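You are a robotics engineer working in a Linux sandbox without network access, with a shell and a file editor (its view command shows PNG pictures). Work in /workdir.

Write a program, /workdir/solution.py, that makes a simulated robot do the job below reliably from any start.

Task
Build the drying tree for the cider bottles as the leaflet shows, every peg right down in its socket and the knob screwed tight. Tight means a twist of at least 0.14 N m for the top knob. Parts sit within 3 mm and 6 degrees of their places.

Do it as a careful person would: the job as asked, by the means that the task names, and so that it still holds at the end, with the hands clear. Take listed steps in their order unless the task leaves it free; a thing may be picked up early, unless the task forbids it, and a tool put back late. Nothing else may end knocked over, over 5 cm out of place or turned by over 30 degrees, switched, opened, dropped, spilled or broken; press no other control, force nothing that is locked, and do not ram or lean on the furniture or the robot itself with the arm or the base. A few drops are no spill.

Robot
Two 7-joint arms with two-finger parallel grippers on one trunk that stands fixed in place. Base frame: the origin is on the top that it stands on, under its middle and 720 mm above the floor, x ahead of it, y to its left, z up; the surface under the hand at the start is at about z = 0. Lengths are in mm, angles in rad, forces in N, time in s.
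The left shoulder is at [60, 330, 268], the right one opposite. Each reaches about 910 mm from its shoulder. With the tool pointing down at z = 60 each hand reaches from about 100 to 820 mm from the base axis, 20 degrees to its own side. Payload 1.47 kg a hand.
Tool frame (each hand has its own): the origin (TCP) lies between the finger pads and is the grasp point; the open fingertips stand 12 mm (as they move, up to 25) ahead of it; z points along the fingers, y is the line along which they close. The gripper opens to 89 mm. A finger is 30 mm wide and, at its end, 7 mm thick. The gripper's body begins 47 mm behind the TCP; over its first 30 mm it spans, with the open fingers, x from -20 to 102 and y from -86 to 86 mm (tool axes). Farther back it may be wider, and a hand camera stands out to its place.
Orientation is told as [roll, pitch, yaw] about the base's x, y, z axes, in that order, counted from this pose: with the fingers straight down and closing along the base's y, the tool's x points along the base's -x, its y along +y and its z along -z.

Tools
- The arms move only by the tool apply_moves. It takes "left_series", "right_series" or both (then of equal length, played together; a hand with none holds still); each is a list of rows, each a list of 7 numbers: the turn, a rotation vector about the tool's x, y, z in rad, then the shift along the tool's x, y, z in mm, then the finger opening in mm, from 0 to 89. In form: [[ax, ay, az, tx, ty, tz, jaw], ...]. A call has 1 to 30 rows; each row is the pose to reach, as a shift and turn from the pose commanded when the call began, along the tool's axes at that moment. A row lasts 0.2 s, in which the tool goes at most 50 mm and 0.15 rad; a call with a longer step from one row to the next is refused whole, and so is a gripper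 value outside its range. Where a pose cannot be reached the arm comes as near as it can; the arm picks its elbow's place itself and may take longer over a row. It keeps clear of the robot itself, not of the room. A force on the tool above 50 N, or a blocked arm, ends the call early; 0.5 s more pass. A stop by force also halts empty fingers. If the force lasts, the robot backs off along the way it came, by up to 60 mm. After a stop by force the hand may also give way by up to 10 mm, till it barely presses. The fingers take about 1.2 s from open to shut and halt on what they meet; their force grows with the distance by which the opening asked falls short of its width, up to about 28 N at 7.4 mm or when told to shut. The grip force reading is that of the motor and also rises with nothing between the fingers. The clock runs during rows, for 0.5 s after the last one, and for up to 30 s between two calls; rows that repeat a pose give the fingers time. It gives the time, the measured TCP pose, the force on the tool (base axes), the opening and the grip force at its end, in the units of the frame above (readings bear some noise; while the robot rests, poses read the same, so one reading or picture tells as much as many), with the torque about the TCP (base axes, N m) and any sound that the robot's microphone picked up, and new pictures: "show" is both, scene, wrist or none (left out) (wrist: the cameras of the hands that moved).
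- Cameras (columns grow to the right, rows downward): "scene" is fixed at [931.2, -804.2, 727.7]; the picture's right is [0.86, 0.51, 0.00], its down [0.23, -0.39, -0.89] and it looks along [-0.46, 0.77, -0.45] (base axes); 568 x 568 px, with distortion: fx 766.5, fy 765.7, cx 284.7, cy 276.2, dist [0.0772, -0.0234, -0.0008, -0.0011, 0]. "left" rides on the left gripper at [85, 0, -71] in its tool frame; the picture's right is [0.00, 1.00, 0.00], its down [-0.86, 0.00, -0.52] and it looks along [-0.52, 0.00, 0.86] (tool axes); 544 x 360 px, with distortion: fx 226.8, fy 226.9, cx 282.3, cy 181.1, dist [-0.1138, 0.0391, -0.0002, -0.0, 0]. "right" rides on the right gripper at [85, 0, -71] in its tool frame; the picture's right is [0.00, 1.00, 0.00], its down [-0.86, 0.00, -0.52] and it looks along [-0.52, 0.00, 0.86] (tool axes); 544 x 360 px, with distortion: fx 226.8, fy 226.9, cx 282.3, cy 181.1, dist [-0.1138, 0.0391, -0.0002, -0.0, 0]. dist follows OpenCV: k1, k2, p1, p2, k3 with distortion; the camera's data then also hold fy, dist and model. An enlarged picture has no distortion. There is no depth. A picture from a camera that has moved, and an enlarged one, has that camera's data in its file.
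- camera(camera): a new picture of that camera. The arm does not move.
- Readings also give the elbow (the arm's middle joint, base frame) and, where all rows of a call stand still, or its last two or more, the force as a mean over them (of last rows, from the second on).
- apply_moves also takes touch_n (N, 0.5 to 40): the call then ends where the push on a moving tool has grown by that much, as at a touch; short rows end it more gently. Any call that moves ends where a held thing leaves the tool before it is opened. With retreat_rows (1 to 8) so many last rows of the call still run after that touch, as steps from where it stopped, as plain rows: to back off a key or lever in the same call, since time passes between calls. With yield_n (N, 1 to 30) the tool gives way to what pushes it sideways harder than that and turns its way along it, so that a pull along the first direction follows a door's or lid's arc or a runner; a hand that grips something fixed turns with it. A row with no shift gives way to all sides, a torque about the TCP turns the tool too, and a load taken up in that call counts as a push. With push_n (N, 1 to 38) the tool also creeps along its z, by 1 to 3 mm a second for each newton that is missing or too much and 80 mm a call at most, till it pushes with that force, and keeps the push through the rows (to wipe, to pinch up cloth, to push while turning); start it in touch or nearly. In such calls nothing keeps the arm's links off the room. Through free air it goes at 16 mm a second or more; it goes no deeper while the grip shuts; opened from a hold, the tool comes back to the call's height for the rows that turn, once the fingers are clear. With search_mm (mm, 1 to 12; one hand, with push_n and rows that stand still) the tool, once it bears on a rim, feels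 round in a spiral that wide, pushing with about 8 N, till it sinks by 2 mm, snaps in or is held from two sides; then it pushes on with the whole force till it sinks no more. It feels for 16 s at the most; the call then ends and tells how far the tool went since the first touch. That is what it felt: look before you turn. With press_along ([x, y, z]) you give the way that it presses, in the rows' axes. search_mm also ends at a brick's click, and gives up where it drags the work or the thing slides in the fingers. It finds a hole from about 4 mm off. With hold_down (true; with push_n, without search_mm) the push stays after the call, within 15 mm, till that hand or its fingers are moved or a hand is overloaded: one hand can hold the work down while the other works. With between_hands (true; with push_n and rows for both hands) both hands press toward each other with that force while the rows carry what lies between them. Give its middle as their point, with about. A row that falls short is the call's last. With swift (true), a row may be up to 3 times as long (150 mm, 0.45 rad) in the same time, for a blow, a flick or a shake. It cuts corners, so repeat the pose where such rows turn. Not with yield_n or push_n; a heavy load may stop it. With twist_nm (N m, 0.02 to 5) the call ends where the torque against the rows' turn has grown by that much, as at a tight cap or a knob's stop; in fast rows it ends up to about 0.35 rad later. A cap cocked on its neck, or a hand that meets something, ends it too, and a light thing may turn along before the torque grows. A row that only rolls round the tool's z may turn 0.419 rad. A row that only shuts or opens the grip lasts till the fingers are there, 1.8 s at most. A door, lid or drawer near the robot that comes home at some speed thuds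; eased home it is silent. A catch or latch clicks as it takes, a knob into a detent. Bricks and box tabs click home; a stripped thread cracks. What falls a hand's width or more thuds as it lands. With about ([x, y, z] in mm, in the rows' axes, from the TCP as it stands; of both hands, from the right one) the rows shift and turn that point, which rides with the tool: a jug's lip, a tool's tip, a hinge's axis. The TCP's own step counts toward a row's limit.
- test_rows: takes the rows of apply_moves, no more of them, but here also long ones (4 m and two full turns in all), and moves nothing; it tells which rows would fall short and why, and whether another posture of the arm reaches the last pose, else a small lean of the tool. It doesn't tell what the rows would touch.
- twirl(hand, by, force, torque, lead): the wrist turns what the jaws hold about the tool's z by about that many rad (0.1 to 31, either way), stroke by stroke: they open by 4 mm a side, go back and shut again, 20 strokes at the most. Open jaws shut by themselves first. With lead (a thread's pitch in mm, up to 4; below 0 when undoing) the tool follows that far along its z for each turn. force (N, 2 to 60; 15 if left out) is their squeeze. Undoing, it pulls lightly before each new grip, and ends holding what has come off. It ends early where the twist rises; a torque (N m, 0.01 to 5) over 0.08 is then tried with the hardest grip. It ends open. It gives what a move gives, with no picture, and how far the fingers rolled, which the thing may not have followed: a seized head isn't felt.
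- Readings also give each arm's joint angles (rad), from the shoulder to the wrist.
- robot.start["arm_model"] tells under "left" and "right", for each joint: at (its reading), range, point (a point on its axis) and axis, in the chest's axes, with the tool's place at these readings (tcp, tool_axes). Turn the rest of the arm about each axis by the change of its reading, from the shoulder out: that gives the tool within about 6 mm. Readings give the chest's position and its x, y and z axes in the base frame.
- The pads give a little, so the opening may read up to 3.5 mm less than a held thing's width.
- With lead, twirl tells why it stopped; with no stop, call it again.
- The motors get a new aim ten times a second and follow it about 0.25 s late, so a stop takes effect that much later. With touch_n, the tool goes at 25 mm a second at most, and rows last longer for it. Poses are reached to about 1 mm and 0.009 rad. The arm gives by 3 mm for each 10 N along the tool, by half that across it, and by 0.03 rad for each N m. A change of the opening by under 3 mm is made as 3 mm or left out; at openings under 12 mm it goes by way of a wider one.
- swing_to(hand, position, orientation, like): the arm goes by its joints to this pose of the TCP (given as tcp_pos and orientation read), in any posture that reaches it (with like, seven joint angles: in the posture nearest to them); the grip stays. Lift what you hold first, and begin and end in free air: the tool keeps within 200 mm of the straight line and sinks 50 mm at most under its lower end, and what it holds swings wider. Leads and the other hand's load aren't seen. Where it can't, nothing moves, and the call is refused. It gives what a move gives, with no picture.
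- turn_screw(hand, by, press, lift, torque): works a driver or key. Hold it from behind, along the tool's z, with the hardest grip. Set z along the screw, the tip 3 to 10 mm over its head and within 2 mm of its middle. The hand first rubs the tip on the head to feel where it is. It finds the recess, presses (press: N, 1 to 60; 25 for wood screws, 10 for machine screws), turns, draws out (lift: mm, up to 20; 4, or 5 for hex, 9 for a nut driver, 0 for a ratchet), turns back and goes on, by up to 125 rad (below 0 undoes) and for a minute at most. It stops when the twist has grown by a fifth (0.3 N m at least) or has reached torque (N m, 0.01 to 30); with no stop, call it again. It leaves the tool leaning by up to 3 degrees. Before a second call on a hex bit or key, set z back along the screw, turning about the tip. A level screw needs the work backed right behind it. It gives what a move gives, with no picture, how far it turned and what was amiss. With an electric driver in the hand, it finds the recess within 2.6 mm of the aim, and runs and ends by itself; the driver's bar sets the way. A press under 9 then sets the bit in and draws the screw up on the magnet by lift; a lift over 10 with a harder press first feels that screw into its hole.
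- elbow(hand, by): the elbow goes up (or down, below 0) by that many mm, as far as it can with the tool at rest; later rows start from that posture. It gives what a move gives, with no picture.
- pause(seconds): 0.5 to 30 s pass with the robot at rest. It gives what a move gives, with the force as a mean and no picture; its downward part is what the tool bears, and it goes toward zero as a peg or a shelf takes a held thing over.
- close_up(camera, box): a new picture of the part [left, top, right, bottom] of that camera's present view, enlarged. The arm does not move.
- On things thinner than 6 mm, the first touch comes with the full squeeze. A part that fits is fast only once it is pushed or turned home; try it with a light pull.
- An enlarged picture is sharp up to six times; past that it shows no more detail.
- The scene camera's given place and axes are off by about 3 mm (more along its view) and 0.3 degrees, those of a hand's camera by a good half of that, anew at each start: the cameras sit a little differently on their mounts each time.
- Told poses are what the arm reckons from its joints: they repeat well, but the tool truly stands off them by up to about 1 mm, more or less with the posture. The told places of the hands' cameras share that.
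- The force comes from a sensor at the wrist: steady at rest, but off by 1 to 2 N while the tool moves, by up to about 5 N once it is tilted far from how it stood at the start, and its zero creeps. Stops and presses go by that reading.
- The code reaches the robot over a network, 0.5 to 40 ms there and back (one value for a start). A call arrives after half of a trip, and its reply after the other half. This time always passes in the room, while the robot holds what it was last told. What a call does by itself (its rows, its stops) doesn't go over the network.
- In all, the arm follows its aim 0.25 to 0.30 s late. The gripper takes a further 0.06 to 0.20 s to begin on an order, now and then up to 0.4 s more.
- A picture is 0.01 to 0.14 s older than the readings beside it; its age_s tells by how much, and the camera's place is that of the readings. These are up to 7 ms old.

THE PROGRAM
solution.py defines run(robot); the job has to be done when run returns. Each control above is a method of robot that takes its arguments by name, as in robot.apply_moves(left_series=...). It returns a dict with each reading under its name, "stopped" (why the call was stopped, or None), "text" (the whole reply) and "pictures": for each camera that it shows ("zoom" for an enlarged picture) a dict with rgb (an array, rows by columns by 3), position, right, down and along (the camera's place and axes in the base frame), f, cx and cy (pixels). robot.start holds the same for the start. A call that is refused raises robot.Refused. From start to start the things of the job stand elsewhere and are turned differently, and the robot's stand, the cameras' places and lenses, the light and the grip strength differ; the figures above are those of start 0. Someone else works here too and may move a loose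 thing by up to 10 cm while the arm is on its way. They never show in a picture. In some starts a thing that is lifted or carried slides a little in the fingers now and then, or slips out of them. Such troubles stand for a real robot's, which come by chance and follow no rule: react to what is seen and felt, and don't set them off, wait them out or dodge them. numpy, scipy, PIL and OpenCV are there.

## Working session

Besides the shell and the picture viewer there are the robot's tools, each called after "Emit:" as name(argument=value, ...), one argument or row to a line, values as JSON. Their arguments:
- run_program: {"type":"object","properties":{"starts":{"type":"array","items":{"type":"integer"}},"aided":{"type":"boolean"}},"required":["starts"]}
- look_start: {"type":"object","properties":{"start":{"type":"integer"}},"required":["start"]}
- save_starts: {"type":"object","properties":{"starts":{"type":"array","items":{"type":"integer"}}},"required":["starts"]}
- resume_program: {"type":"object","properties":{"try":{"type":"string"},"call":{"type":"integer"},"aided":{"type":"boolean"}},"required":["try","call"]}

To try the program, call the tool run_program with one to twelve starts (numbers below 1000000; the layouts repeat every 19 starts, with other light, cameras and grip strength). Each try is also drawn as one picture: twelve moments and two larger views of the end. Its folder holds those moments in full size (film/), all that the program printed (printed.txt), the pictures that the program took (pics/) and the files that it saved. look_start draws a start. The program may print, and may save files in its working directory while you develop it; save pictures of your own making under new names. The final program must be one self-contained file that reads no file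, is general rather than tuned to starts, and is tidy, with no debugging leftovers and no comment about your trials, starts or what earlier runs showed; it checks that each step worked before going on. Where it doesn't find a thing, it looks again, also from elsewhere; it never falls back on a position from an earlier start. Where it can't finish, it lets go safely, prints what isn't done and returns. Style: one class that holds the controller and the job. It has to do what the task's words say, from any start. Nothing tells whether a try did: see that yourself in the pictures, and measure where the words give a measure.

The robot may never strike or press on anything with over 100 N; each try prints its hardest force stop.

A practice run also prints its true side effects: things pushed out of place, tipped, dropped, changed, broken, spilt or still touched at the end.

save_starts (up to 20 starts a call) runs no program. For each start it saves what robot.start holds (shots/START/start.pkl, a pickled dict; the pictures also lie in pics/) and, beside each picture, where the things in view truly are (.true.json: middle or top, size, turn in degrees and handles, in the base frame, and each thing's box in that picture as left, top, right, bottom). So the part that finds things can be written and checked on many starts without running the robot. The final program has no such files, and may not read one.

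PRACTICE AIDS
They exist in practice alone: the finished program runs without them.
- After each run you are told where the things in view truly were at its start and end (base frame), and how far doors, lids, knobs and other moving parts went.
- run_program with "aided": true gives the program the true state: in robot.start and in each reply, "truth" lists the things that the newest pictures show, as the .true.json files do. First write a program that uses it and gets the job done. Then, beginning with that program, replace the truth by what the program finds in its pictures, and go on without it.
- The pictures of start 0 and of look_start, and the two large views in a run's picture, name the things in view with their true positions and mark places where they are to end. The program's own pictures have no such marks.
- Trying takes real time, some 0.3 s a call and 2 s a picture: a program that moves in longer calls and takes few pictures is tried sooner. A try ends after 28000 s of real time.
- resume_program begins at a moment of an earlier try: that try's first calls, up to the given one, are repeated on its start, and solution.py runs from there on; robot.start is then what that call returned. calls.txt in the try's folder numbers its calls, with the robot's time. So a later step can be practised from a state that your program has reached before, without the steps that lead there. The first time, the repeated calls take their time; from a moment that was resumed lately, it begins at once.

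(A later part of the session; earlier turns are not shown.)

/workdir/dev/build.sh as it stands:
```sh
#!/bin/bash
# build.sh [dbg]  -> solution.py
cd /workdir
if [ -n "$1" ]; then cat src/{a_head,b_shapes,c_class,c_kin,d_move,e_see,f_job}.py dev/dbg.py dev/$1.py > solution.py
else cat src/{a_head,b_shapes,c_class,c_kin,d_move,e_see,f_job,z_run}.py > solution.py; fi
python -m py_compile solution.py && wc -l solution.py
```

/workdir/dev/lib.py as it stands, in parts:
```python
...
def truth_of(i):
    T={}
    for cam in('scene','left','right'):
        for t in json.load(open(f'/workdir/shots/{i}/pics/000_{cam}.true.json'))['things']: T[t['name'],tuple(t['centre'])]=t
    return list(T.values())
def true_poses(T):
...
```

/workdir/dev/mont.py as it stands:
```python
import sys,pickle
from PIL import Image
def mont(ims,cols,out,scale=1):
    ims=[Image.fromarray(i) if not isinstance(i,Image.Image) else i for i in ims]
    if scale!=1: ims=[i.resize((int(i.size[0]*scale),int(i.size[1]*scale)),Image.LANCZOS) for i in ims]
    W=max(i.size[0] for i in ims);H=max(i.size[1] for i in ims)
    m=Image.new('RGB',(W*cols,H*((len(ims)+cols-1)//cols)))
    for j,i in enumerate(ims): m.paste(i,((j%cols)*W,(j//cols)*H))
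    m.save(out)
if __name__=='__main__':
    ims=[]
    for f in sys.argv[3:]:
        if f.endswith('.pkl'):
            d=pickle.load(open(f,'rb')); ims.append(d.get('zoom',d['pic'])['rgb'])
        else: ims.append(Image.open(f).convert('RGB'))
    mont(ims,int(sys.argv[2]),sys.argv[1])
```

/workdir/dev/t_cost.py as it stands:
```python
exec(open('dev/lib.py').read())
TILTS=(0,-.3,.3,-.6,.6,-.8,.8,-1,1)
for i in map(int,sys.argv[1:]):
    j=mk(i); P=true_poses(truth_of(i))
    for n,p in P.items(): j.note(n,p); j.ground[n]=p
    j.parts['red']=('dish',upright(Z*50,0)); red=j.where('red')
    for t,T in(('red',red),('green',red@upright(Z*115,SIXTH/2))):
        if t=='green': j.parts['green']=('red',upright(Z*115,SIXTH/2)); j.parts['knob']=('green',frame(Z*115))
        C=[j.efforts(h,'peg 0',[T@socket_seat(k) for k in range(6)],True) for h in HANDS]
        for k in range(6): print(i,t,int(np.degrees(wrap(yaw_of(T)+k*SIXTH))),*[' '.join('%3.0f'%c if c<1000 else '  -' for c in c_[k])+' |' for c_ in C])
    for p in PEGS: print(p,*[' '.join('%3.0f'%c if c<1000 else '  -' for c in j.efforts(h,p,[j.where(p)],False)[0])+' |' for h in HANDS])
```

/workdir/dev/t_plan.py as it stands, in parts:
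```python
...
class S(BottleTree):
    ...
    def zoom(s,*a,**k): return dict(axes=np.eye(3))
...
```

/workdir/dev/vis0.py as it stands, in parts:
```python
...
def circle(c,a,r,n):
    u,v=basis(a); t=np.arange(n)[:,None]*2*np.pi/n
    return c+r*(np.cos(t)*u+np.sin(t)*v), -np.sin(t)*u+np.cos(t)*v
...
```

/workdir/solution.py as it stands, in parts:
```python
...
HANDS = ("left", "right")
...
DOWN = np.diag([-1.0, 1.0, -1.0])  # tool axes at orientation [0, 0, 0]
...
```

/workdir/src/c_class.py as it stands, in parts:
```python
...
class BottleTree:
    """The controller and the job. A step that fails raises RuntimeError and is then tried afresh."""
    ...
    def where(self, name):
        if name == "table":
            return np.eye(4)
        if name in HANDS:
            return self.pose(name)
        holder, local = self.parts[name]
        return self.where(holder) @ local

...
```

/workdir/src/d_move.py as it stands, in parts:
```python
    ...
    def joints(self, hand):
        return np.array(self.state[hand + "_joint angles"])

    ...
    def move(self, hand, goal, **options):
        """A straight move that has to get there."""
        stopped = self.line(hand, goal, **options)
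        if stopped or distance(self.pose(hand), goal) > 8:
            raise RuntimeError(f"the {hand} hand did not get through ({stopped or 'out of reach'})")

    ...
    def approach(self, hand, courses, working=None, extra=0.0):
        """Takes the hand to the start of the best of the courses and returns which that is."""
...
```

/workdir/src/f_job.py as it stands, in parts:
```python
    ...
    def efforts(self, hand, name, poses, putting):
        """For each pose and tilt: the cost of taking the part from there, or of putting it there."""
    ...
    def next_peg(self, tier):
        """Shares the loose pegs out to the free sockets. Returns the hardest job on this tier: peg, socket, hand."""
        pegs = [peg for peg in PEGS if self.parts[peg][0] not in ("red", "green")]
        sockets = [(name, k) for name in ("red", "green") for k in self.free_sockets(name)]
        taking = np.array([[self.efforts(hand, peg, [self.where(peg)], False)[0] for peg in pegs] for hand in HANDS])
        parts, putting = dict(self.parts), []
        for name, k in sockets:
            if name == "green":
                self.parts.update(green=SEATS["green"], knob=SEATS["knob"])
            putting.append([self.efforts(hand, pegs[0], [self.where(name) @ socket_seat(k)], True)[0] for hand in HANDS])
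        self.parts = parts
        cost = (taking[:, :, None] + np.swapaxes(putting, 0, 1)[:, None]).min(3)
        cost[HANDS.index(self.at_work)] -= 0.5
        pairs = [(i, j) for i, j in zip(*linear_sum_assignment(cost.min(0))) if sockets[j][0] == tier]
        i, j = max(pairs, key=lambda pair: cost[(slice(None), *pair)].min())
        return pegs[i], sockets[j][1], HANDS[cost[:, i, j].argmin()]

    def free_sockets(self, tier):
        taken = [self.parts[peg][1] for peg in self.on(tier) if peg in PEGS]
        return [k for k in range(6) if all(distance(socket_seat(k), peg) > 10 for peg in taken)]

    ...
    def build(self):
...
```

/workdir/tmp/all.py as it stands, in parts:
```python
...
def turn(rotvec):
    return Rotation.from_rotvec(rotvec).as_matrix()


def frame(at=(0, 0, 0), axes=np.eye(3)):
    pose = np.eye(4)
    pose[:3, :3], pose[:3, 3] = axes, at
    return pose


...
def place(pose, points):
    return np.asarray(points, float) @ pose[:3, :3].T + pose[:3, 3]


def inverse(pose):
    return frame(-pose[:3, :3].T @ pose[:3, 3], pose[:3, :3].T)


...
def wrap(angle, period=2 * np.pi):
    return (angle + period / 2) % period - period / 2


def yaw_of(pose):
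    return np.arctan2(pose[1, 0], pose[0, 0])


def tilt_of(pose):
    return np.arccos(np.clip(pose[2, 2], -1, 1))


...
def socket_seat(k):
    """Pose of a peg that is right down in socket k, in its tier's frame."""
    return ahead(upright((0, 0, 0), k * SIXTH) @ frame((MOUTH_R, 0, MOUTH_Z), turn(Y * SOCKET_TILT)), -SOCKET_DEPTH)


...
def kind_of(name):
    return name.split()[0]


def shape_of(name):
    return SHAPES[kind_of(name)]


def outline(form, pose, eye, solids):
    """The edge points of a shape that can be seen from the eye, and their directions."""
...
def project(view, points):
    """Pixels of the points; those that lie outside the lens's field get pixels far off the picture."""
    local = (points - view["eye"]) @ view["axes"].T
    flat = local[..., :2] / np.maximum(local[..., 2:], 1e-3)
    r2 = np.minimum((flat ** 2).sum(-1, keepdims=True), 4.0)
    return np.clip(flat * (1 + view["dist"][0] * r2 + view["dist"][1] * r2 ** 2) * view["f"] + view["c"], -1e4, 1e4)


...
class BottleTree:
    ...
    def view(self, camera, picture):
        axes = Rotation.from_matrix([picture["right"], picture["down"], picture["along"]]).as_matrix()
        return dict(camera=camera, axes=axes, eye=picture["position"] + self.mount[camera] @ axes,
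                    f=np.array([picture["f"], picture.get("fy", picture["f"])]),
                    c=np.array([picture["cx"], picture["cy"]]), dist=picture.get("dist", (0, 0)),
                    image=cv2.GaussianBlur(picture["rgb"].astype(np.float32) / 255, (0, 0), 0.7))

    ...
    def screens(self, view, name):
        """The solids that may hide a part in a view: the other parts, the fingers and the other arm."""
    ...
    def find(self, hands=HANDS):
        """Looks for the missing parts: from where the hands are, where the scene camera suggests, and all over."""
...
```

```bash
cd /workdir && export OMP_NUM_THREADS=1 && python dev/t_cost.py 4; python - <<'E'
exec(open('/workdir/dev/lib.py').read())
for i in range(19):
    P=true_poses(truth_of(i))
    print(i,' '.join(f"{n}:{p[0,3]:.0f},{p[1,3]:.0f}" for n,p in P.items()))
E
```

```text
4 red -20   0   2   2   3   3   4   4   5   5 |   -   2   2   4   3   5   4   7   6 |
4 red 40   0   2   2   3   3   4   4   5   5 |   -   -   -   -   -   8   4   6   5 |
4 red 99   1   2   2   3   3   4   4   5   5 |   -   -   -   4   3   4   4   6   5 |
4 red 160   -   4   4   4   4   4   5   5   8 |   0   2   2   4   3   6   4   7   6 |
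4 red -140   0   2   2   3   3   4   4   5   5 |   3   2   3   3   4   4   5   5   6 |
4 red -80   0   2   2   3   3   4   4   5   5 |   0   2   2   3   3   4   4   6   6 |
4 green 9   0   2   2   3   3   4   4   5   5 |   -   -   -   -   -   5   4   6   5 |
4 green 70   0   2   2   3   3   4   4   5   5 |   -   -   -   -   -   -   -   -   7 |
4 green 129   1   2   2   3   4   4   5   5   6 |   -   2   2   4   3   5   4   6   6 |
4 green -170   1   2   2   3   3   4   5   5   6 |   0   2   2   3   3   4   5   6   6 |
4 green -110   0   2   2   3   3   4   4   5   5 |   1   2   2   3   3   4   5   5   6 |
4 green -50   -   2   2   3   3   4   4   5   5 |   0   2   2   4   3   5   5   6   6 |
peg 0   2   3   3   6   6   9   9   -   - |   2   4   4   6   6   9   9   -   - |
peg 1   3   3   3   7   8  12  12   -   - |   2   2   3   6   5   9   7   -   - |
peg 2   2   2   3   6   6   9   9  10  11 |   2   3   3   6   6   9   9  12  12 |
peg 3   3   5   5   8   8  10  11   -   - |   2   2   3   6   6   9   9   -   - |
peg 4   2   2   3   4   5   5   6   6   7 |   2   2   3   4   5   6   6   7   7 |
peg 5   3   2   4   5   6   6   7  10  11 |   2   2   3   4   5   6   8  10   8 |
peg 6   2   2   3   4   5   6   6   7   7 |   -   -   -   -   -   -   -   -   - |
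peg 7   2   2   3   6   6   9   8  12  12 |   -   -   -   -   -   -   -  11  11 |
peg 8   2   2   3   6   6   9   9  10  10 |   -   -   -   -   -   -   -   -   - |
peg 9   2   2   3   6   6   9   9   -   - |   -   -   -   -   -   -   -   -   - |
peg 10   2   2   3   4   5   5   6  10  10 |   -   -   -   -   -   -   -   -   - |
peg 11   2   2   3   6   5   9   6   -   - |   -   -   -   -   -   -   -   -   - |
0 dish:292,221 red:390,-150 green:291,670 knob:439,601 rack 0:226,-38 rack 1:290,459
1 dish:344,94 red:270,-194 green:581,35 knob:778,249 rack 0:121,-96 rack 1:505,270
2 dish:342,107 red:294,-175 green:653,153 knob:695,367 rack 0:159,-72 rack 1:559,289
3 dish:428,40 red:188,-134 green:638,126 knob:760,229 rack 0:148,59 rack 1:598,328
4 dish:411,157 red:284,-91 green:690,427 knob:663,287 rack 0:164,62 rack 1:492,477
5 dish:416,66 red:329,-200 green:639,185 knob:767,287 rack 0:164,-76 rack 1:556,365
6 dish:392,116 red:260,-221 green:676,153 knob:727,275 rack 0:190,-41 rack 1:592,342
7 dish:394,165 red:364,-141 green:695,181 knob:763,349 rack 0:229,-36 rack 1:613,364
8 dish:347,105 red:305,-174 green:609,175 knob:758,248 rack 0:152,-94 rack 1:523,329
9 dish:357,84 red:268,-221 green:645,145 knob:774,283 rack 0:168,-112 rack 1:596,326
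10 dish:426,75 red:316,-134 green:696,185 knob:800,264 rack 0:170,-28 rack 1:611,337
11 dish:394,135 red:297,-168 green:637,200 knob:715,343 rack 0:183,-62 rack 1:527,404
12 dish:369,67 red:197,-245 green:639,185 knob:734,329 rack 0:165,-85 rack 1:478,320
13 dish:257,291 red:464,33 green:483,465 knob:464,570 rack 0:219,-13 rack 1:226,536
14 dish:412,155 red:219,-128 green:617,311 knob:810,327 rack 0:132,86 rack 1:505,469
15 dish:392,140 red:342,-131 green:689,159 knob:782,210 rack 0:206,-49 rack 1:643,320
16 dish:386,56 red:190,-202 green:615,214 knob:738,246 rack 0:144,-53 rack 1:519,385
17 dish:376,44 red:277,-251 green:684,135 knob:718,266 rack 0:173,-144 rack 1:553,298
18 dish:428,28 red:273,-261 green:654,158 knob:673,349 rack 0:132,-117 rack 1:494,380
```

```bash
cd /workdir && export OMP_NUM_THREADS=1 && sed 's/^    except RuntimeError as e:\n        import/XX/' dev/t_plan.py > tmp/tp.py && cat >> tmp/tp.py <<'E'
for k in range(6):
    T=j.where('green'); print(k,k in j.free_sockets('green'),int(np.degrees(wrap(yaw_of(T)+k*SIXTH))),[j.efforts(h,'peg 5',[T@socket_seat(k)],True)[0].round() for h in HANDS])
for p in PEGS:
    if j.parts[p][0].startswith('rack'): print(p,[j.efforts(h,p,[j.where(p)],False)[0].round() for h in HANDS])
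E
python tmp/tp.py 4 | cut -c1-250
```

```text
4 RuntimeError('the peg 5 or its place is out of reach')[('build', 1096), ('fill', 1085), ('put_peg', 1011), ('choose', 925)][array([ 0.11, -0.55, -0.59,  1.88, -0.3 ,  1.72,  0.33]), array([0.5 , 0.42, 0.01, 1.33, 0.59, 1.53, 0.27])] 47s 243 74 Lred
0 False -50 [array([2033.,    6.,    6.,    8.,    8.,    9.]), array([1005.,    6.,    6.,    8.,    8.,   10.])]
1 True 9 [array([0., 2., 2., 3., 3., 4.]), array([1012., 1011., 1005., 1004., 1003., 1007.])]
2 True 69 [array([0., 2., 2., 3., 3., 4.]), array([1014., 1017., 1015., 1007., 1005., 1006.])]
3 True 129 [array([1., 2., 2., 3., 4., 4.]), array([1001.,    2.,    2.,    4.,    3.,    5.])]
4 True -170 [array([1., 2., 2., 4., 3., 4.]), array([0., 2., 2., 3., 3., 4.])]
5 False -110 [array([1005.,    6.,    6.,    8.,    8.,    9.]), array([1006.,    6.,    7.,    8.,    8.,    9.])]
peg 2 [array([0., 2., 2., 3., 4., 4.]), array([0., 2., 2., 3., 4., 5.])]
peg 5 [array([1., 2., 2., 3., 5., 5.]), array([0., 2., 2., 3., 3., 5.])]
peg 9 [array([0., 2., 2., 3., 4., 5.]), array([1002., 1003., 1002., 1006., 1003., 1010.])]
peg 11 [array([0., 2., 2., 4., 3., 5.]), array([1004., 1002., 1002., 1004., 1003., 1006.])]
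```

```bash
cd /workdir && python - <<'E'
p='src/f_job.py'; s=open(p).read()
s=s.replace('''            if name == "green":
                self.parts.update''','''            if name != tier:
                self.parts.update''')
open(p,'w').write(s)
E
cat > dev/dbg.py <<'E'


import pickle, time, os
LOG = open('log.txt', 'w')
np.set_printoptions(suppress=True, precision=2, linewidth=220)
def log(*a): print(*a, file=LOG, flush=True)
TRUE = {'dish': 'drip dish', 'red': 'red tier', 'green': 'green tier', 'knob': 'top knob', 'peg': 'bottle peg'}
class D(BottleTree):
    n = 0; views = 0; keep = True
    def call(s, control, **a):
        s.n += 1
        try: r = BottleTree.call(s, control, **a)
        except s.robot.Refused as e: log(s.n, 'REFUSED', control, str(e)[:300]); raise
        h = a.get('hand') or ('left' if 'left_series' in a else 'right')
        if control not in ('camera', 'close_up'):
            extra = [l for l in r['text'].split('\n') if l and not l.startswith(('left', 'right', 'chest', 't:'))]
            log(f'  {s.n}', r['t'], control[:5], h[0], {k: v for k, v in a.items() if 'series' not in k and k not in ('hand', 'like', 'orientation', 'position', 'press_along')} or '',
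                r[h + '_tcp_pos'], r[h + '_orientation'], 'F', r[h + '_contact_force'], 'w', r[h + '_grip_width'], r[h + '_grasp_force'], str(extra)[:260] if extra else '')
        return r
    def err(s, name):
        k = kind_of(name); T = [t for t in s.state.get('truth') or [] if t['name'] == TRUE.get(k)]
        if not T: return ''
        mid = {'dish': 35, 'red': 67.5, 'green': 62.5, 'knob': 18, 'peg': 60}[k]; p = s.where(name); c = place(p, Z * mid)
        t = min(T, key=lambda t: np.linalg.norm(c - t['centre']))
        y = '' if k == 'peg' else '%.1f' % np.degrees(wrap(yaw_of(p) - np.radians(t['yaw'] + 30 * (k == 'dish')), SIXTH / (1 + (k == 'knob'))))
        return f"err {c - t['centre']} yaw {y} tilt {np.degrees(tilt_of(p)):.1f}/{t['tilt']}"
    def save(s, view, name, form=None):
        if not s.keep: return
        s.views += 1
        im = (view['image'] * 255).astype(np.uint8); im = cv2.resize(im, None, fx=2, fy=2, interpolation=cv2.INTER_CUBIC)
        pts = outline(form or shape_of(name), s.where(name), view['eye'], s.screens(view, name))[0]
        for u in project(view, pts): cv2.circle(im, tuple(int(x) for x in np.round((u + .5) * 2 - .5)), 1, (255, 255, 0), -1)
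        cv2.imwrite(f'v{s.n:03d}_{name.replace(" ", "")}.jpg', im[..., ::-1], [cv2.IMWRITE_JPEG_QUALITY, 80])
    def measure(s, view, name, span=14.0, form=None, rise=1.5):
        old = s.where(name); ok = BottleTree.measure(s, view, name, span, form, rise); p = s.where(name)
        log(f'  {s.n} measure', name, ok, 'share %.2f' % SHARES[-1], p[:3, 3], 'yaw %.1f' % np.degrees(yaw_of(p)), 'moved', p[:3, 3] - old[:3, 3], s.err(name)); s.save(view, name, form); return ok
    def measure_lean(s, view, peg):
        BottleTree.measure_lean(s, view, peg); log(f'  {s.n} lean', peg, 'share %.2f' % SHARES[-1], s.err(peg)); s.save(view, peg)
    def measure_load(s, view, hand):
        name = s.on(hand)[0]; old = s.parts[name][1]; ok = BottleTree.measure_load(s, view, hand); d = s.parts[name][1] @ inverse(old)
        log(f'  {s.n} load', name, ok, 'shares', np.array(SHARES[-2:]), 'slid', d[:3, 3], np.degrees(Rotation.from_matrix(d[:3, :3]).as_rotvec()), s.err(name)); s.save(view, name); return ok
    def travel(s, hand, courses, joints, cost):
        i = BottleTree.travel(s, hand, courses, joints, cost); log('  travel', hand, 'cost %.1f' % cost[i], 'posture off', abs(s.joints(hand) - joints[i, 0]).max().round(2)); return i
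SHARES = []
_fit = fit
def fit(*a):
    r = _fit(*a); SHARES.append(r[1]); return r
def _wrap(name):
    f = getattr(BottleTree, name)
    def g(s, *a, **k):
        log(f'{s.n} t={s.state["t"]} {name}', *[x for x in a if not isinstance(x, np.ndarray) and not isinstance(x, list)])
        if name in ('put_tier', 'put_peg', 'put_knob'): pickle.dump({k: getattr(s, k) for k in ('jaw', 'mount', 'missing', 'parts', 'ground', 'at_work', 'arms', 'lens')} if 0 else {k: getattr(s, k) for k in ('jaw', 'mount', 'missing', 'parts', 'ground', 'at_work')}, open(f'state{s.n:03d}.pkl', 'wb'))
        try: r = f(s, *a, **k)
        except RuntimeError as e: log(f'{s.n} FAIL in {name}:', e); raise
        if name == 'calibrate': log('mount', s.mount)
        if name == 'lower': log('  short %.1f' % r)
        return r
    setattr(D, name, g)
for _n in 'find calibrate inspect put_tier put_peg put_knob fetch bring lower release set_down press_home make_way'.split(): _wrap(_n)
E
cat > dev/full.py <<'E'
def run(robot):
    j = D(robot); t0 = time.process_time()
    try: j.build()
    except RuntimeError as e: print('FAILED', e)
    print('calls', j.n, 't', j.state['t'], 'cpu %.0f' % (time.process_time() - t0))
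E
dev/build.sh full
```

```text
1160 solution.py
```

Emit:
run_program(
  starts=[2],
  aided=true,
)

```text
start 2: the program ran to its end; ended at 73 s after 57 calls; force stops 0; side effects: tree lower is still touched; picture: runs/009_start2/film.png
truly, at the start (base frame, mm): drip dish middle [342.0, 107.0, 35.0], turned -143.0 degrees; red tier middle [294.0, -175.0, 68.0], turned -69.0 degrees; green tier middle [653.0, 153.0, 63.0], turned 165.0 degrees; bottle peg middle [150.0, -130.0, 66.0], turned 54.0 degrees; bottle peg middle [180.0, -88.0, 66.0], turned 54.0 degrees; bottle peg middle [211.0, -46.0, 66.0], turned 54.0 degrees; bottle peg middle [108.0, -99.0, 66.0], turned 54.0 degrees; bottle peg middle [138.0, -57.0, 66.0], turned 54.0 degrees; bottle peg middle [169.0, -15.0, 66.0], turned 54.0 degrees; bottle peg middle [523.0, 243.0, 66.0], turned 25.0 degrees; bottle peg middle [570.0, 266.0, 66.0], turned 25.0 degrees; bottle peg middle [617.0, 288.0, 66.0], turned 25.0 degrees; bottle peg middle [501.0, 290.0, 66.0], turned 25.0 degrees; bottle peg middle [548.0, 313.0, 66.0], turned 25.0 degrees; bottle peg middle [595.0, 335.0, 66.0], turned 25.0 degrees; top knob middle [695.0, 367.0, 18.0], turned 76.0 degrees
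truly, at the end (base frame, mm): drip dish middle [342.0, 107.0, 35.0], turned -143.0 degrees; red tier middle [341.0, 108.0, 195.0], turned -53.0 degrees; green tier middle [653.0, 153.0, 63.0], turned 165.0 degrees; bottle peg middle [150.0, -130.0, 66.0], turned 54.0 degrees; bottle peg middle [180.0, -88.0, 66.0], turned 54.0 degrees; bottle peg middle [211.0, -46.0, 66.0], turned 54.0 degrees; bottle peg middle [108.0, -99.0, 66.0], turned 54.0 degrees; bottle peg middle [138.0, -57.0, 66.0], turned 54.0 degrees; bottle peg middle [169.0, -15.0, 66.0], turned 54.0 degrees; bottle peg middle [523.0, 243.0, 66.0], turned 25.0 degrees; bottle peg middle [570.0, 266.0, 66.0], turned 25.0 degrees; bottle peg middle [617.0, 288.0, 66.0], turned 25.0 degrees; bottle peg middle [501.0, 290.0, 66.0], turned 25.0 degrees; bottle peg middle [548.0, 313.0, 66.0], turned 25.0 degrees; bottle peg middle [595.0, 335.0, 66.0], turned 25.0 degrees; top knob middle [695.0, 367.0, 18.0], turned 76.0 degrees
FAILED the red tier does not go on its spigot
calls 57 t 73.2 cpu 5
```

```bash
cd /workdir/runs/009_start2 && cut -c1-230 log.txt; ls
```

```text
0 t=0.0 find
  2 measure dish True share 0.87 [339.08 101.15  -2.71] yaw 0.0 moved [-0.92  1.15 -2.71] err [-2.93 -5.85 -2.71] yaw -7.0 tilt 0.0/0
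  3 measure green True share 0.61 [652.76 150.28  -1.62] yaw -16.0 moved [ 7.76 -4.72 -1.62] err [-0.44 -2.84 -2.12] yaw -1.0 tilt 0.2/0
  4 measure knob True share 0.88 [693.78 365.65   0.43] yaw -14.5 moved [3.78 0.65 0.43] err [-1.23 -1.35  0.43] yaw -0.5 tilt 0.0/0
  5 measure rack 0 True share 0.85 [556.95 287.43  -0.11] yaw 25.3 moved [ 1.95  2.43 -0.11] 
  6 measure rack 1 False share 0.20 [950. 285.   0.] yaw -90.0 moved [0. 0. 0.] 
8 t=0.0 make_way left
  9 4.0 swing r  [284.9, -235.3, 389.8] [0.003, 0.002, -1.573] F [0.3, 0.4, 0.1] w 88.7 0.1 
  travel right cost 0.1 posture off 0.01
  11 measure red True share 0.92 [ 292.94 -170.39    2.88] yaw -8.7 moved [-2.06 -0.39  2.88] err [-1.22  4.52  2.38] yaw 0.3 tilt 0.2/0
11 t=4.0 make_way left
  12 5.7 swing r  [249.5, -149.4, 390.5] [0.003, -0.002, -1.569] F [-0.2, 0.1, -0.2] w 88.7 0.2 
  travel right cost 0.0 posture off 0.01
  14 measure rack 1 True share 0.93 [158.26 -67.86   0.6 ] yaw 54.1 moved [-1.74  2.14  0.6 ] 
14 t=5.7 calibrate left
14 t=5.7 make_way right
  15 8.6 swing r  [300.2, -571.1, 420.1] [0.002, -0.002, 2.353] F [0.3, 0.3, -0.1] w 88.7 0.0 
  travel right cost -45.0 posture off 0.03
  16 13.8 swing l  [338.9, 100.9, 229.4] [0.002, 0.001, 1.049] F [-0.1, 0.5, -0.2] w 88.7 0.0 
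  travel left cost 0.2 posture off 0.04
  17 14.7 apply l  [338.7, 100.8, 230.3] [0.0, 0.002, 1.047] F [0.1, 0.1, -0.1] w 88.7 0.1 
  18 measure dish True share 0.97 [341.86 105.98  -1.09] yaw 0.0 moved [2.78 4.83 1.61] err [-0.16 -1.03 -1.09] yaw -7.0 tilt 0.0/0
  19 18.4 apply l  [339.9, 101.5, 230.3] [-0.003, -0.002, 2.65] F [-0.1, 0.5, 0.0] w 88.7 0.1 
  20 measure dish True share 0.92 [341.23 109.    -1.15] yaw -0.0 moved [-0.63  3.03 -0.06] err [-0.72  1.97 -1.15] yaw -7.0 tilt 0.1/0
  21 22.0 apply l  [338.8, 101.1, 229.9] [0.004, -0.002, -2.04] F [0.0, 0.0, -0.2] w 88.7 0.1 
  22 measure dish True share 0.94 [338.3  108.22  -1.18] yaw -0.0 moved [-2.93 -0.78 -0.03] err [-3.64  1.28 -1.18] yaw -7.0 tilt 0.1/0
mount {'left': array([ 2.12,  0.7 , -0.91]), 'right': array([0., 0., 0.]), 'scene': array([0., 0., 0.])}
22 t=22.0 calibrate right
22 t=22.0 make_way left
  23 25.0 swing l  [300.2, 570.1, 420.4] [-0.002, -0.002, -2.354] F [-0.1, 0.2, -0.2] w 88.7 0.0 
  travel left cost -45.0 posture off 0.03
  24 26.6 swing r  [471.6, -355.8, 362.0] [-0.023, -0.066, 2.609] F [-0.2, 0.5, 0.4] w 88.7 0.1 
  25 28.8 swing r  [469.8, -67.3, 335.1] [-0.07, -0.026, 2.63] F [0.0, 0.3, 0.1] w 88.7 0.2 
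  26 30.2 swing r  [338.7, 106.6, 229.9] [-0.002, 0.0, 2.618] F [0.2, 0.2, 0.2] w 88.7 0.0 
  travel right cost 0.2 posture off 0.03
  27 32.0 apply r  [338.1, 109.7, 230.7] [0.0, 0.0, 2.618] F [-0.2, 0.3, 0.1] w 88.7 0.1 
  28 measure dish True share 0.96 [342.4  106.93  -0.06] yaw -0.0 moved [ 4.1  -1.29  1.12] err [ 0.45 -0.03 -0.06] yaw -7.0 tilt 0.1/0
  29 35.6 apply r  [337.9, 108.5, 229.4] [0.002, 0.002, -2.065] F [-0.1, 0.2, 0.2] w 88.7 0.0 
  30 measure dish True share 0.97 [341.11 110.58  -0.21] yaw 0.0 moved [-1.29  3.64 -0.15] err [-0.9   3.6  -0.21] yaw -7.0 tilt 0.1/0
  31 39.3 apply r  [338.3, 107.9, 229.7] [-0.002, 0.0, -0.46] F [0.0, 0.3, -0.2] w 88.7 0.0 
  32 measure dish True share 0.94 [337.35 109.01  -0.51] yaw 0.0 moved [-3.76 -1.57 -0.3 ] err [-4.66  1.97 -0.51] yaw -7.0 tilt 0.1/0
mount {'left': array([ 2.12,  0.7 , -0.91]), 'right': array([0.24, 2.48, 1.19]), 'scene': array([0., 0., 0.])}
32 t=39.3 inspect right dish
32 t=39.3 make_way left
  33 40.7 swing r  [362.7, 65.4, 229.9] [-0.003, 0.002, -1.053] F [-0.1, 0.1, 0.0] w 88.7 0.0 
  travel right cost 0.1 posture off 0.12
  34 measure dish True share 0.96 [339.37 108.4    0.29] yaw 0.0 moved [ 2.02 -0.61  0.79] err [-2.63  1.34  0.29] yaw -7.0 tilt 0.1/0
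  35 measure dish True share 0.93 [339.41 108.5    2.12] yaw 6.8 moved [0.04 0.09 1.84] err [-2.62  1.39  2.12] yaw -0.2 tilt 0.2/0
35 t=40.7 put_tier red dish
35 t=40.7 fetch left red 0.0
  36 42.3 apply l  [300.2, 570.1, 420.4] [-0.002, -0.002, -2.354] F [0.0, 0.1, -0.1] w 88.7 0.0 
36 t=42.3 make_way right
  37 44.5 swing r  [477.1, -151.0, 359.3] [0.142, 0.072, -2.089] F [0.2, 0.6, -0.1] w 88.7 0.0 
  38 46.2 swing r  [451.0, -418.8, 393.4] [-0.01, 0.052, -3.087] F [0.3, 0.3, 0.0] w 88.7 0.0 
  39 47.4 swing r  [299.5, -569.2, 419.6] [-0.002, 0.002, 2.353] F [0.0, 0.5, 0.0] w 88.7 0.0 
  travel right cost -45.0 posture off 0.03
  40 51.1 swing l  [292.8, -170.2, 187.6] [-0.002, 0.002, 1.944] F [0.0, -0.1, 0.0] w 88.7 0.1 
  travel left cost 0.0 posture off 0.0
  41 52.8 apply l  [291.8, -171.6, 187.8] [-0.003, -0.007, 1.944] F [-0.1, 0.0, -0.1] w 88.7 0.1 
  42 measure red True share 0.84 [ 292.34 -176.15    2.85] yaw -8.9 moved [-0.6  -5.76 -0.02] err [-1.6  -1.2   2.35] yaw 0.1 tilt 0.1/0
  43 54.4 apply l  [292.7, -176.1, 148.1] [-0.002, 0.004, 1.936] F [0.1, 0.1, 0.1] w 88.7 0.0 
  44 measure red True share 0.79 [ 292.73 -176.39    2.74] yaw -8.9 moved [ 0.39 -0.24 -0.11] err [-1.26 -1.4   2.24] yaw 0.1 tilt 0.0/0
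  45 55.5 apply l  [292.8, -176.2, 142.3] [-0.002, 0.002, 1.945] F [0.0, 0.0, 0.1] w 88.7 0.1 
  46 57.9 apply l {'touch_n': 6} [292.9, -176.3, 103.5] [0.004, 0.0, 1.939] F [-0.1, 0.2, 0.2] w 88.7 0.1 
  47 59.9 apply l  [293.1, -176.1, 103.5] [0.004, 0.0, 1.939] F [0.1, 0.1, 0.5] w 42.0 27.1 
  48 61.2 apply l  [292.4, -176.6, 138.8] [0.004, 0.0, 1.939] F [-0.3, 0.2, -1.5] w 42.0 27.3 
  49 62.8 apply l  [292.9, -177.0, 244.0] [0.004, 0.0, 1.939] F [-0.1, 0.1, -1.1] w 42.0 26.9 
49 t=62.8 bring left red dish 0.0
49 t=62.8 make_way right
  50 65.3 swing l  [339.6, 107.5, 206.6] [0.0, 0.002, 2.208] F [0.0, 0.2, -1.2] w 42.0 27.1 
  travel left cost 0.4 posture off 0.01
  51 67.0 apply l  [339.6, 108.3, 205.5] [0.009, -0.002, 2.217] F [0.1, -0.1, -1.3] w 42.0 26.6 
  52 load red True shares [0.67 0.46] slid [ 0.33  0.89 -0.68] [-0.27 -0.69 -0.12] err [-0.35 -1.44  2.93] yaw 0.2 tilt 1.0/0
  52 measure dish True share 0.93 [340.38 107.07   0.44] yaw 6.8 moved [ 1.01 -1.33  0.15] err [-1.63  0.09  0.44] yaw -0.2 tilt 0.0/0
  53 68.4 apply l  [340.6, 108.8, 178.3] [-0.005, 0.01, 2.213] F [0.1, 0.2, -1.2] w 42.0 27.6 
  54 load red True shares [0.78 0.78] slid [-0.68  0.49  0.47] [0.46 0.95 0.1 ] err [-0.02 -1.01  2.25] yaw -0.1 tilt 1.1/1
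  54 measure dish True share 0.94 [340.41 106.89   0.81] yaw 6.8 moved [ 0.03 -0.19  0.38] err [-1.6  -0.11  0.81] yaw -0.2 tilt 0.0/0
  55 69.7 apply l  [341.8, 107.5, 179.3] [0.01, -0.008, 2.213] F [0.0, 0.1, -1.4] w 42.0 27.3 
55 t=69.7 lower left red 10
  56 72.1 apply l {'touch_n': 10} [341.9, 106.8, 170.6] [0.007, 0.0, 2.211] F [-0.2, 0.1, 0.6] w 42.0 26.8 ["stopped in row 9 (left hand): the force on the tool changed by as much as was asked; the commanded pose now lies on the r
  short 19.2
  57 73.2 apply l  [341.4, 107.1, 231.0] [0.007, -0.002, 2.211] F [0.0, 0.3, -1.5] w 42.0 27.2 
57 FAIL in put_tier: the red tier does not go on its spigot
calls.txt
film
film.png
log.txt
pics
printed.txt
solution.py
state035.pkl
v002_dish.jpg
v003_green.jpg
v004_knob.jpg
v005_rack0.jpg
v006_rack1.jpg
v011_red.jpg
v014_rack1.jpg
v018_dish.jpg
v020_dish.jpg
v022_dish.jpg
v028_dish.jpg
v030_dish.jpg
v032_dish.jpg
v034_dish.jpg
v035_dish.jpg
v042_red.jpg
v044_red.jpg
v052_dish.jpg
v052_red.jpg
v054_dish.jpg
v054_red.jpg
```

```bash
cd /workdir/runs/009_start2 && python ../../dev/mont.py ../../tmp/m.png 2 v052_dish.jpg v052_red.jpg v054_dish.jpg v054_red.jpg && python -c "
from PIL import Image; i=Image.open('../../tmp/m.png'); print(i.size)"
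```

```text
(2176, 1432)
```

View /workdir/tmp/m.png

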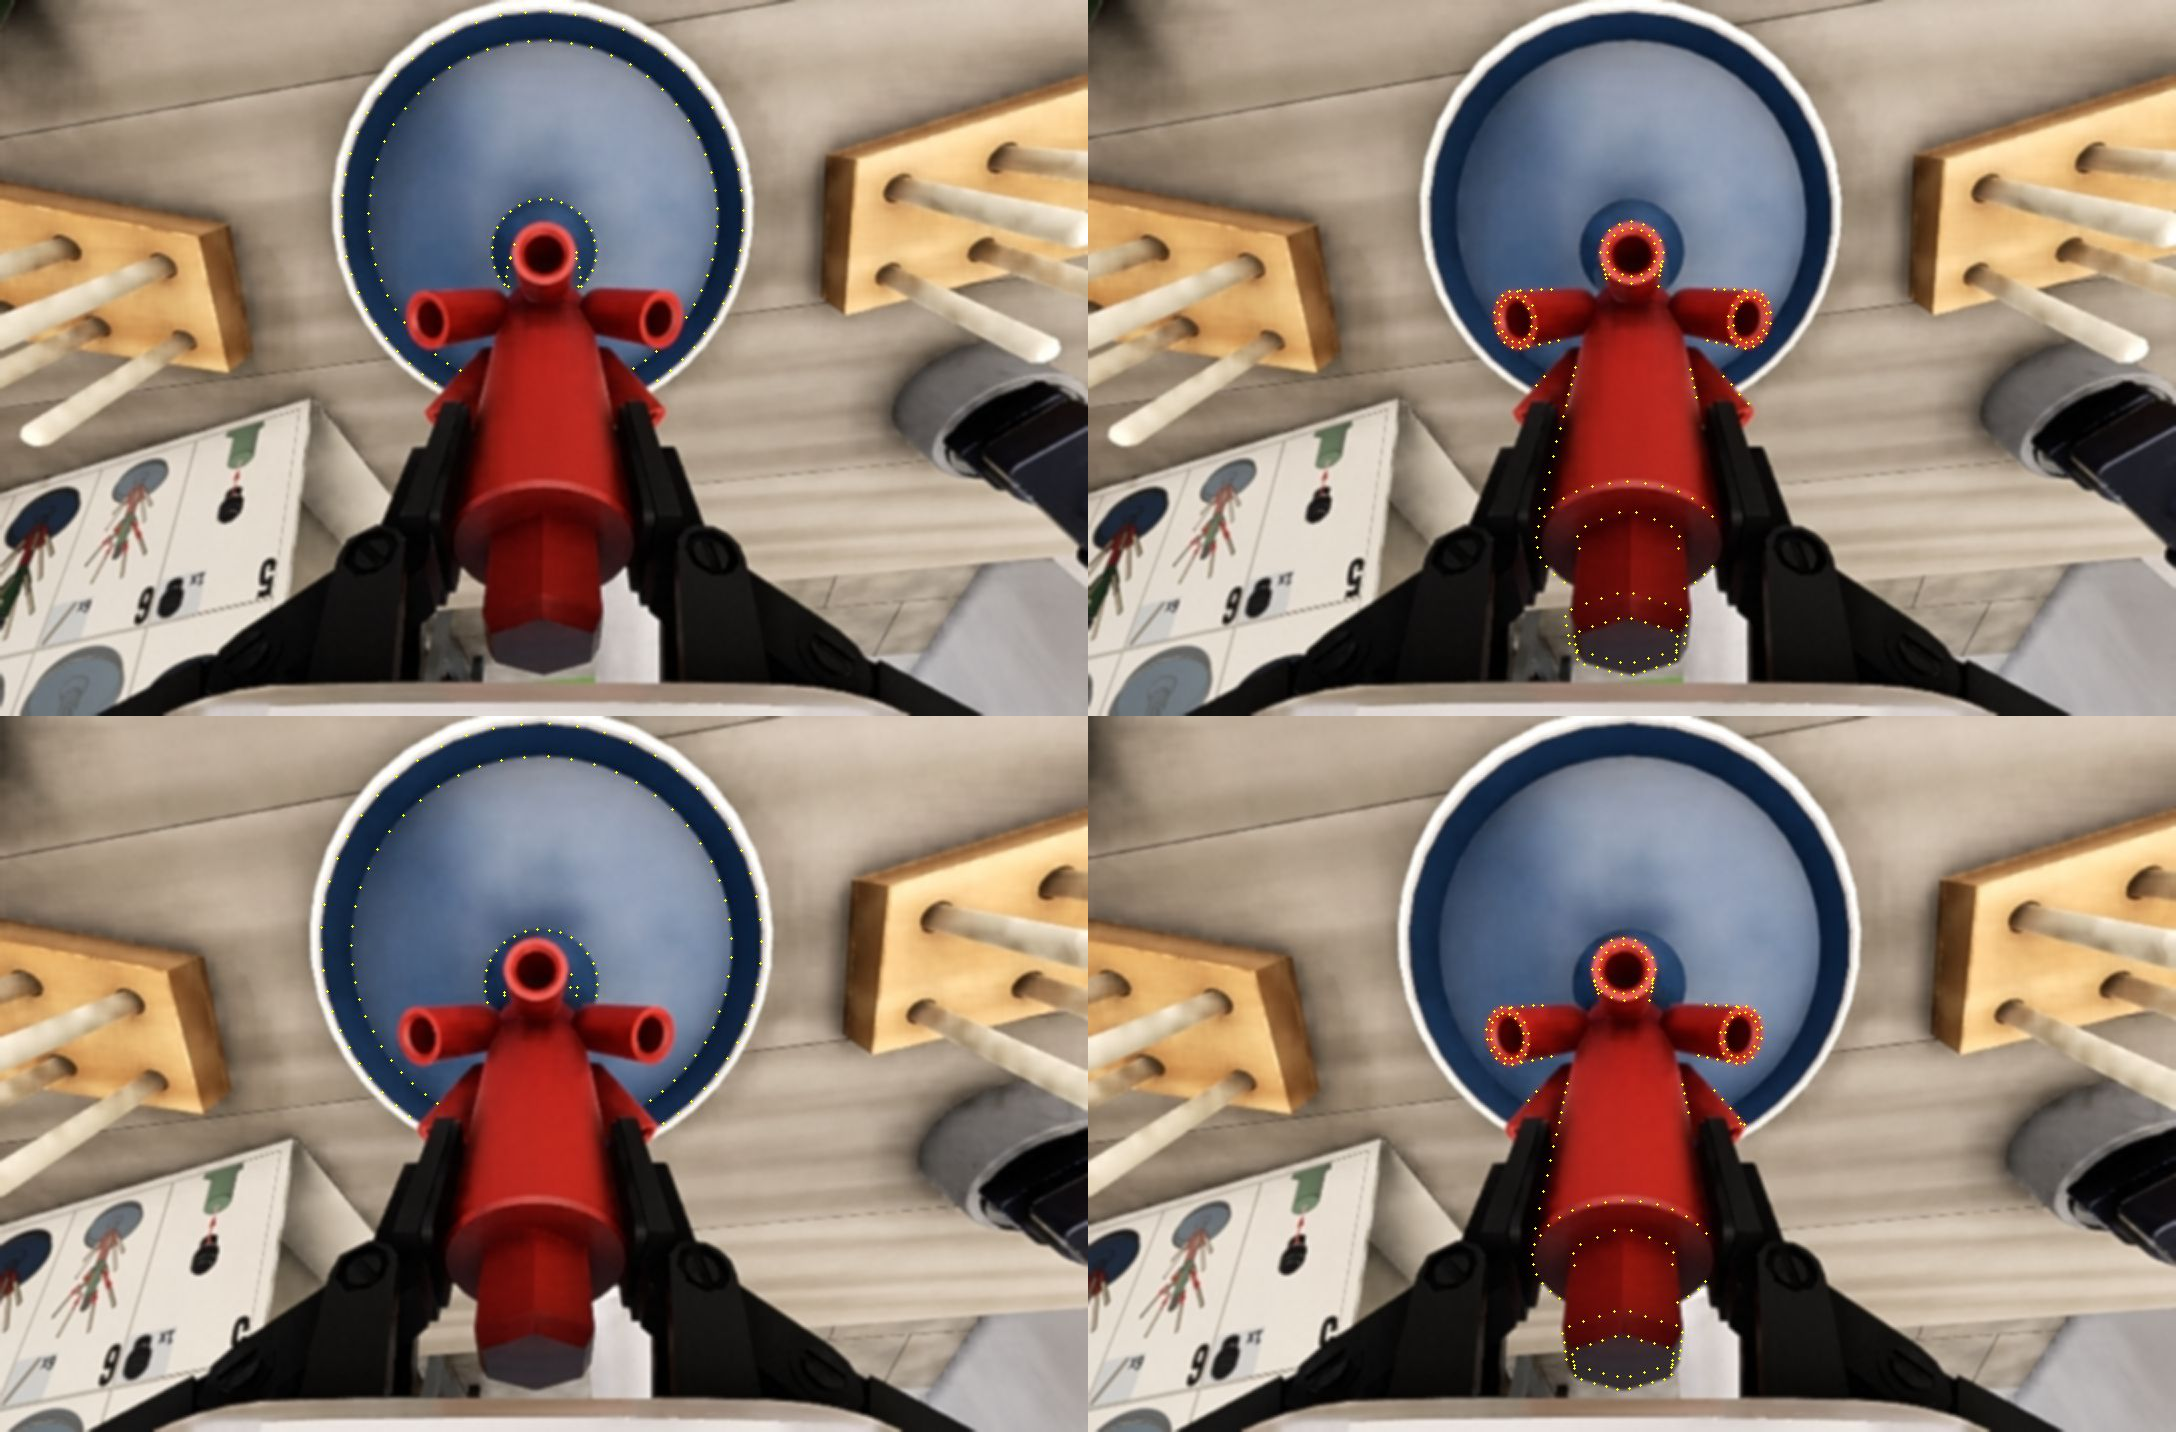

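```bash
cd /workdir && cat > dev/collect.py <<'E'
def run(robot):
    j = D(robot); j.keep = False
    j.find(); data = []
    for hand, name in [('left', 'dish'), ('left', 'green'), ('left', 'knob'), ('left', 'rack 0'), ('left', 'rack 1'), ('left', 'red'), ('right', 'red'), ('right', 'dish')]:
        top = {'dish': 100, 'knob': 60}.get(name, 135)
        for up in (45, 140):
            above = j.where(name)[:3, 3] * (1, 1, 0) + (top + up) * Z
            courses = [[frame(above, turn(Z * (roll + by)) @ DOWN) for by in (0, 1.6, 3.2)] for roll in ROLLS]
            try:
                for pose in courses[j.approach(hand, courses)]:
                    j.move(hand, pose)
                    for form in [None] + [SHAPES['hub']] * (name == 'dish'):
                        v = j.zoom(hand, [name] + j.on(name), 10, form)
                        ok = j.measure(v, name, rise=10, form=form)
                        v = dict(v, image=(v['image'] * 65535).astype(np.uint16))
                        data.append(dict(hand=hand, name=name, kind='hub' if form else kind_of(name), up=up, view=v, ok=ok, pose=j.where(name), screens=j.screens(v, name), truth=j.state['truth'], tool=j.pose(hand)))
            except RuntimeError as e: log('skip', name, e)
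    pickle.dump(data, open('data.pkl', 'wb')); print(len(data))
E
dev/build.sh collect
```

```text
1173 solution.py
```

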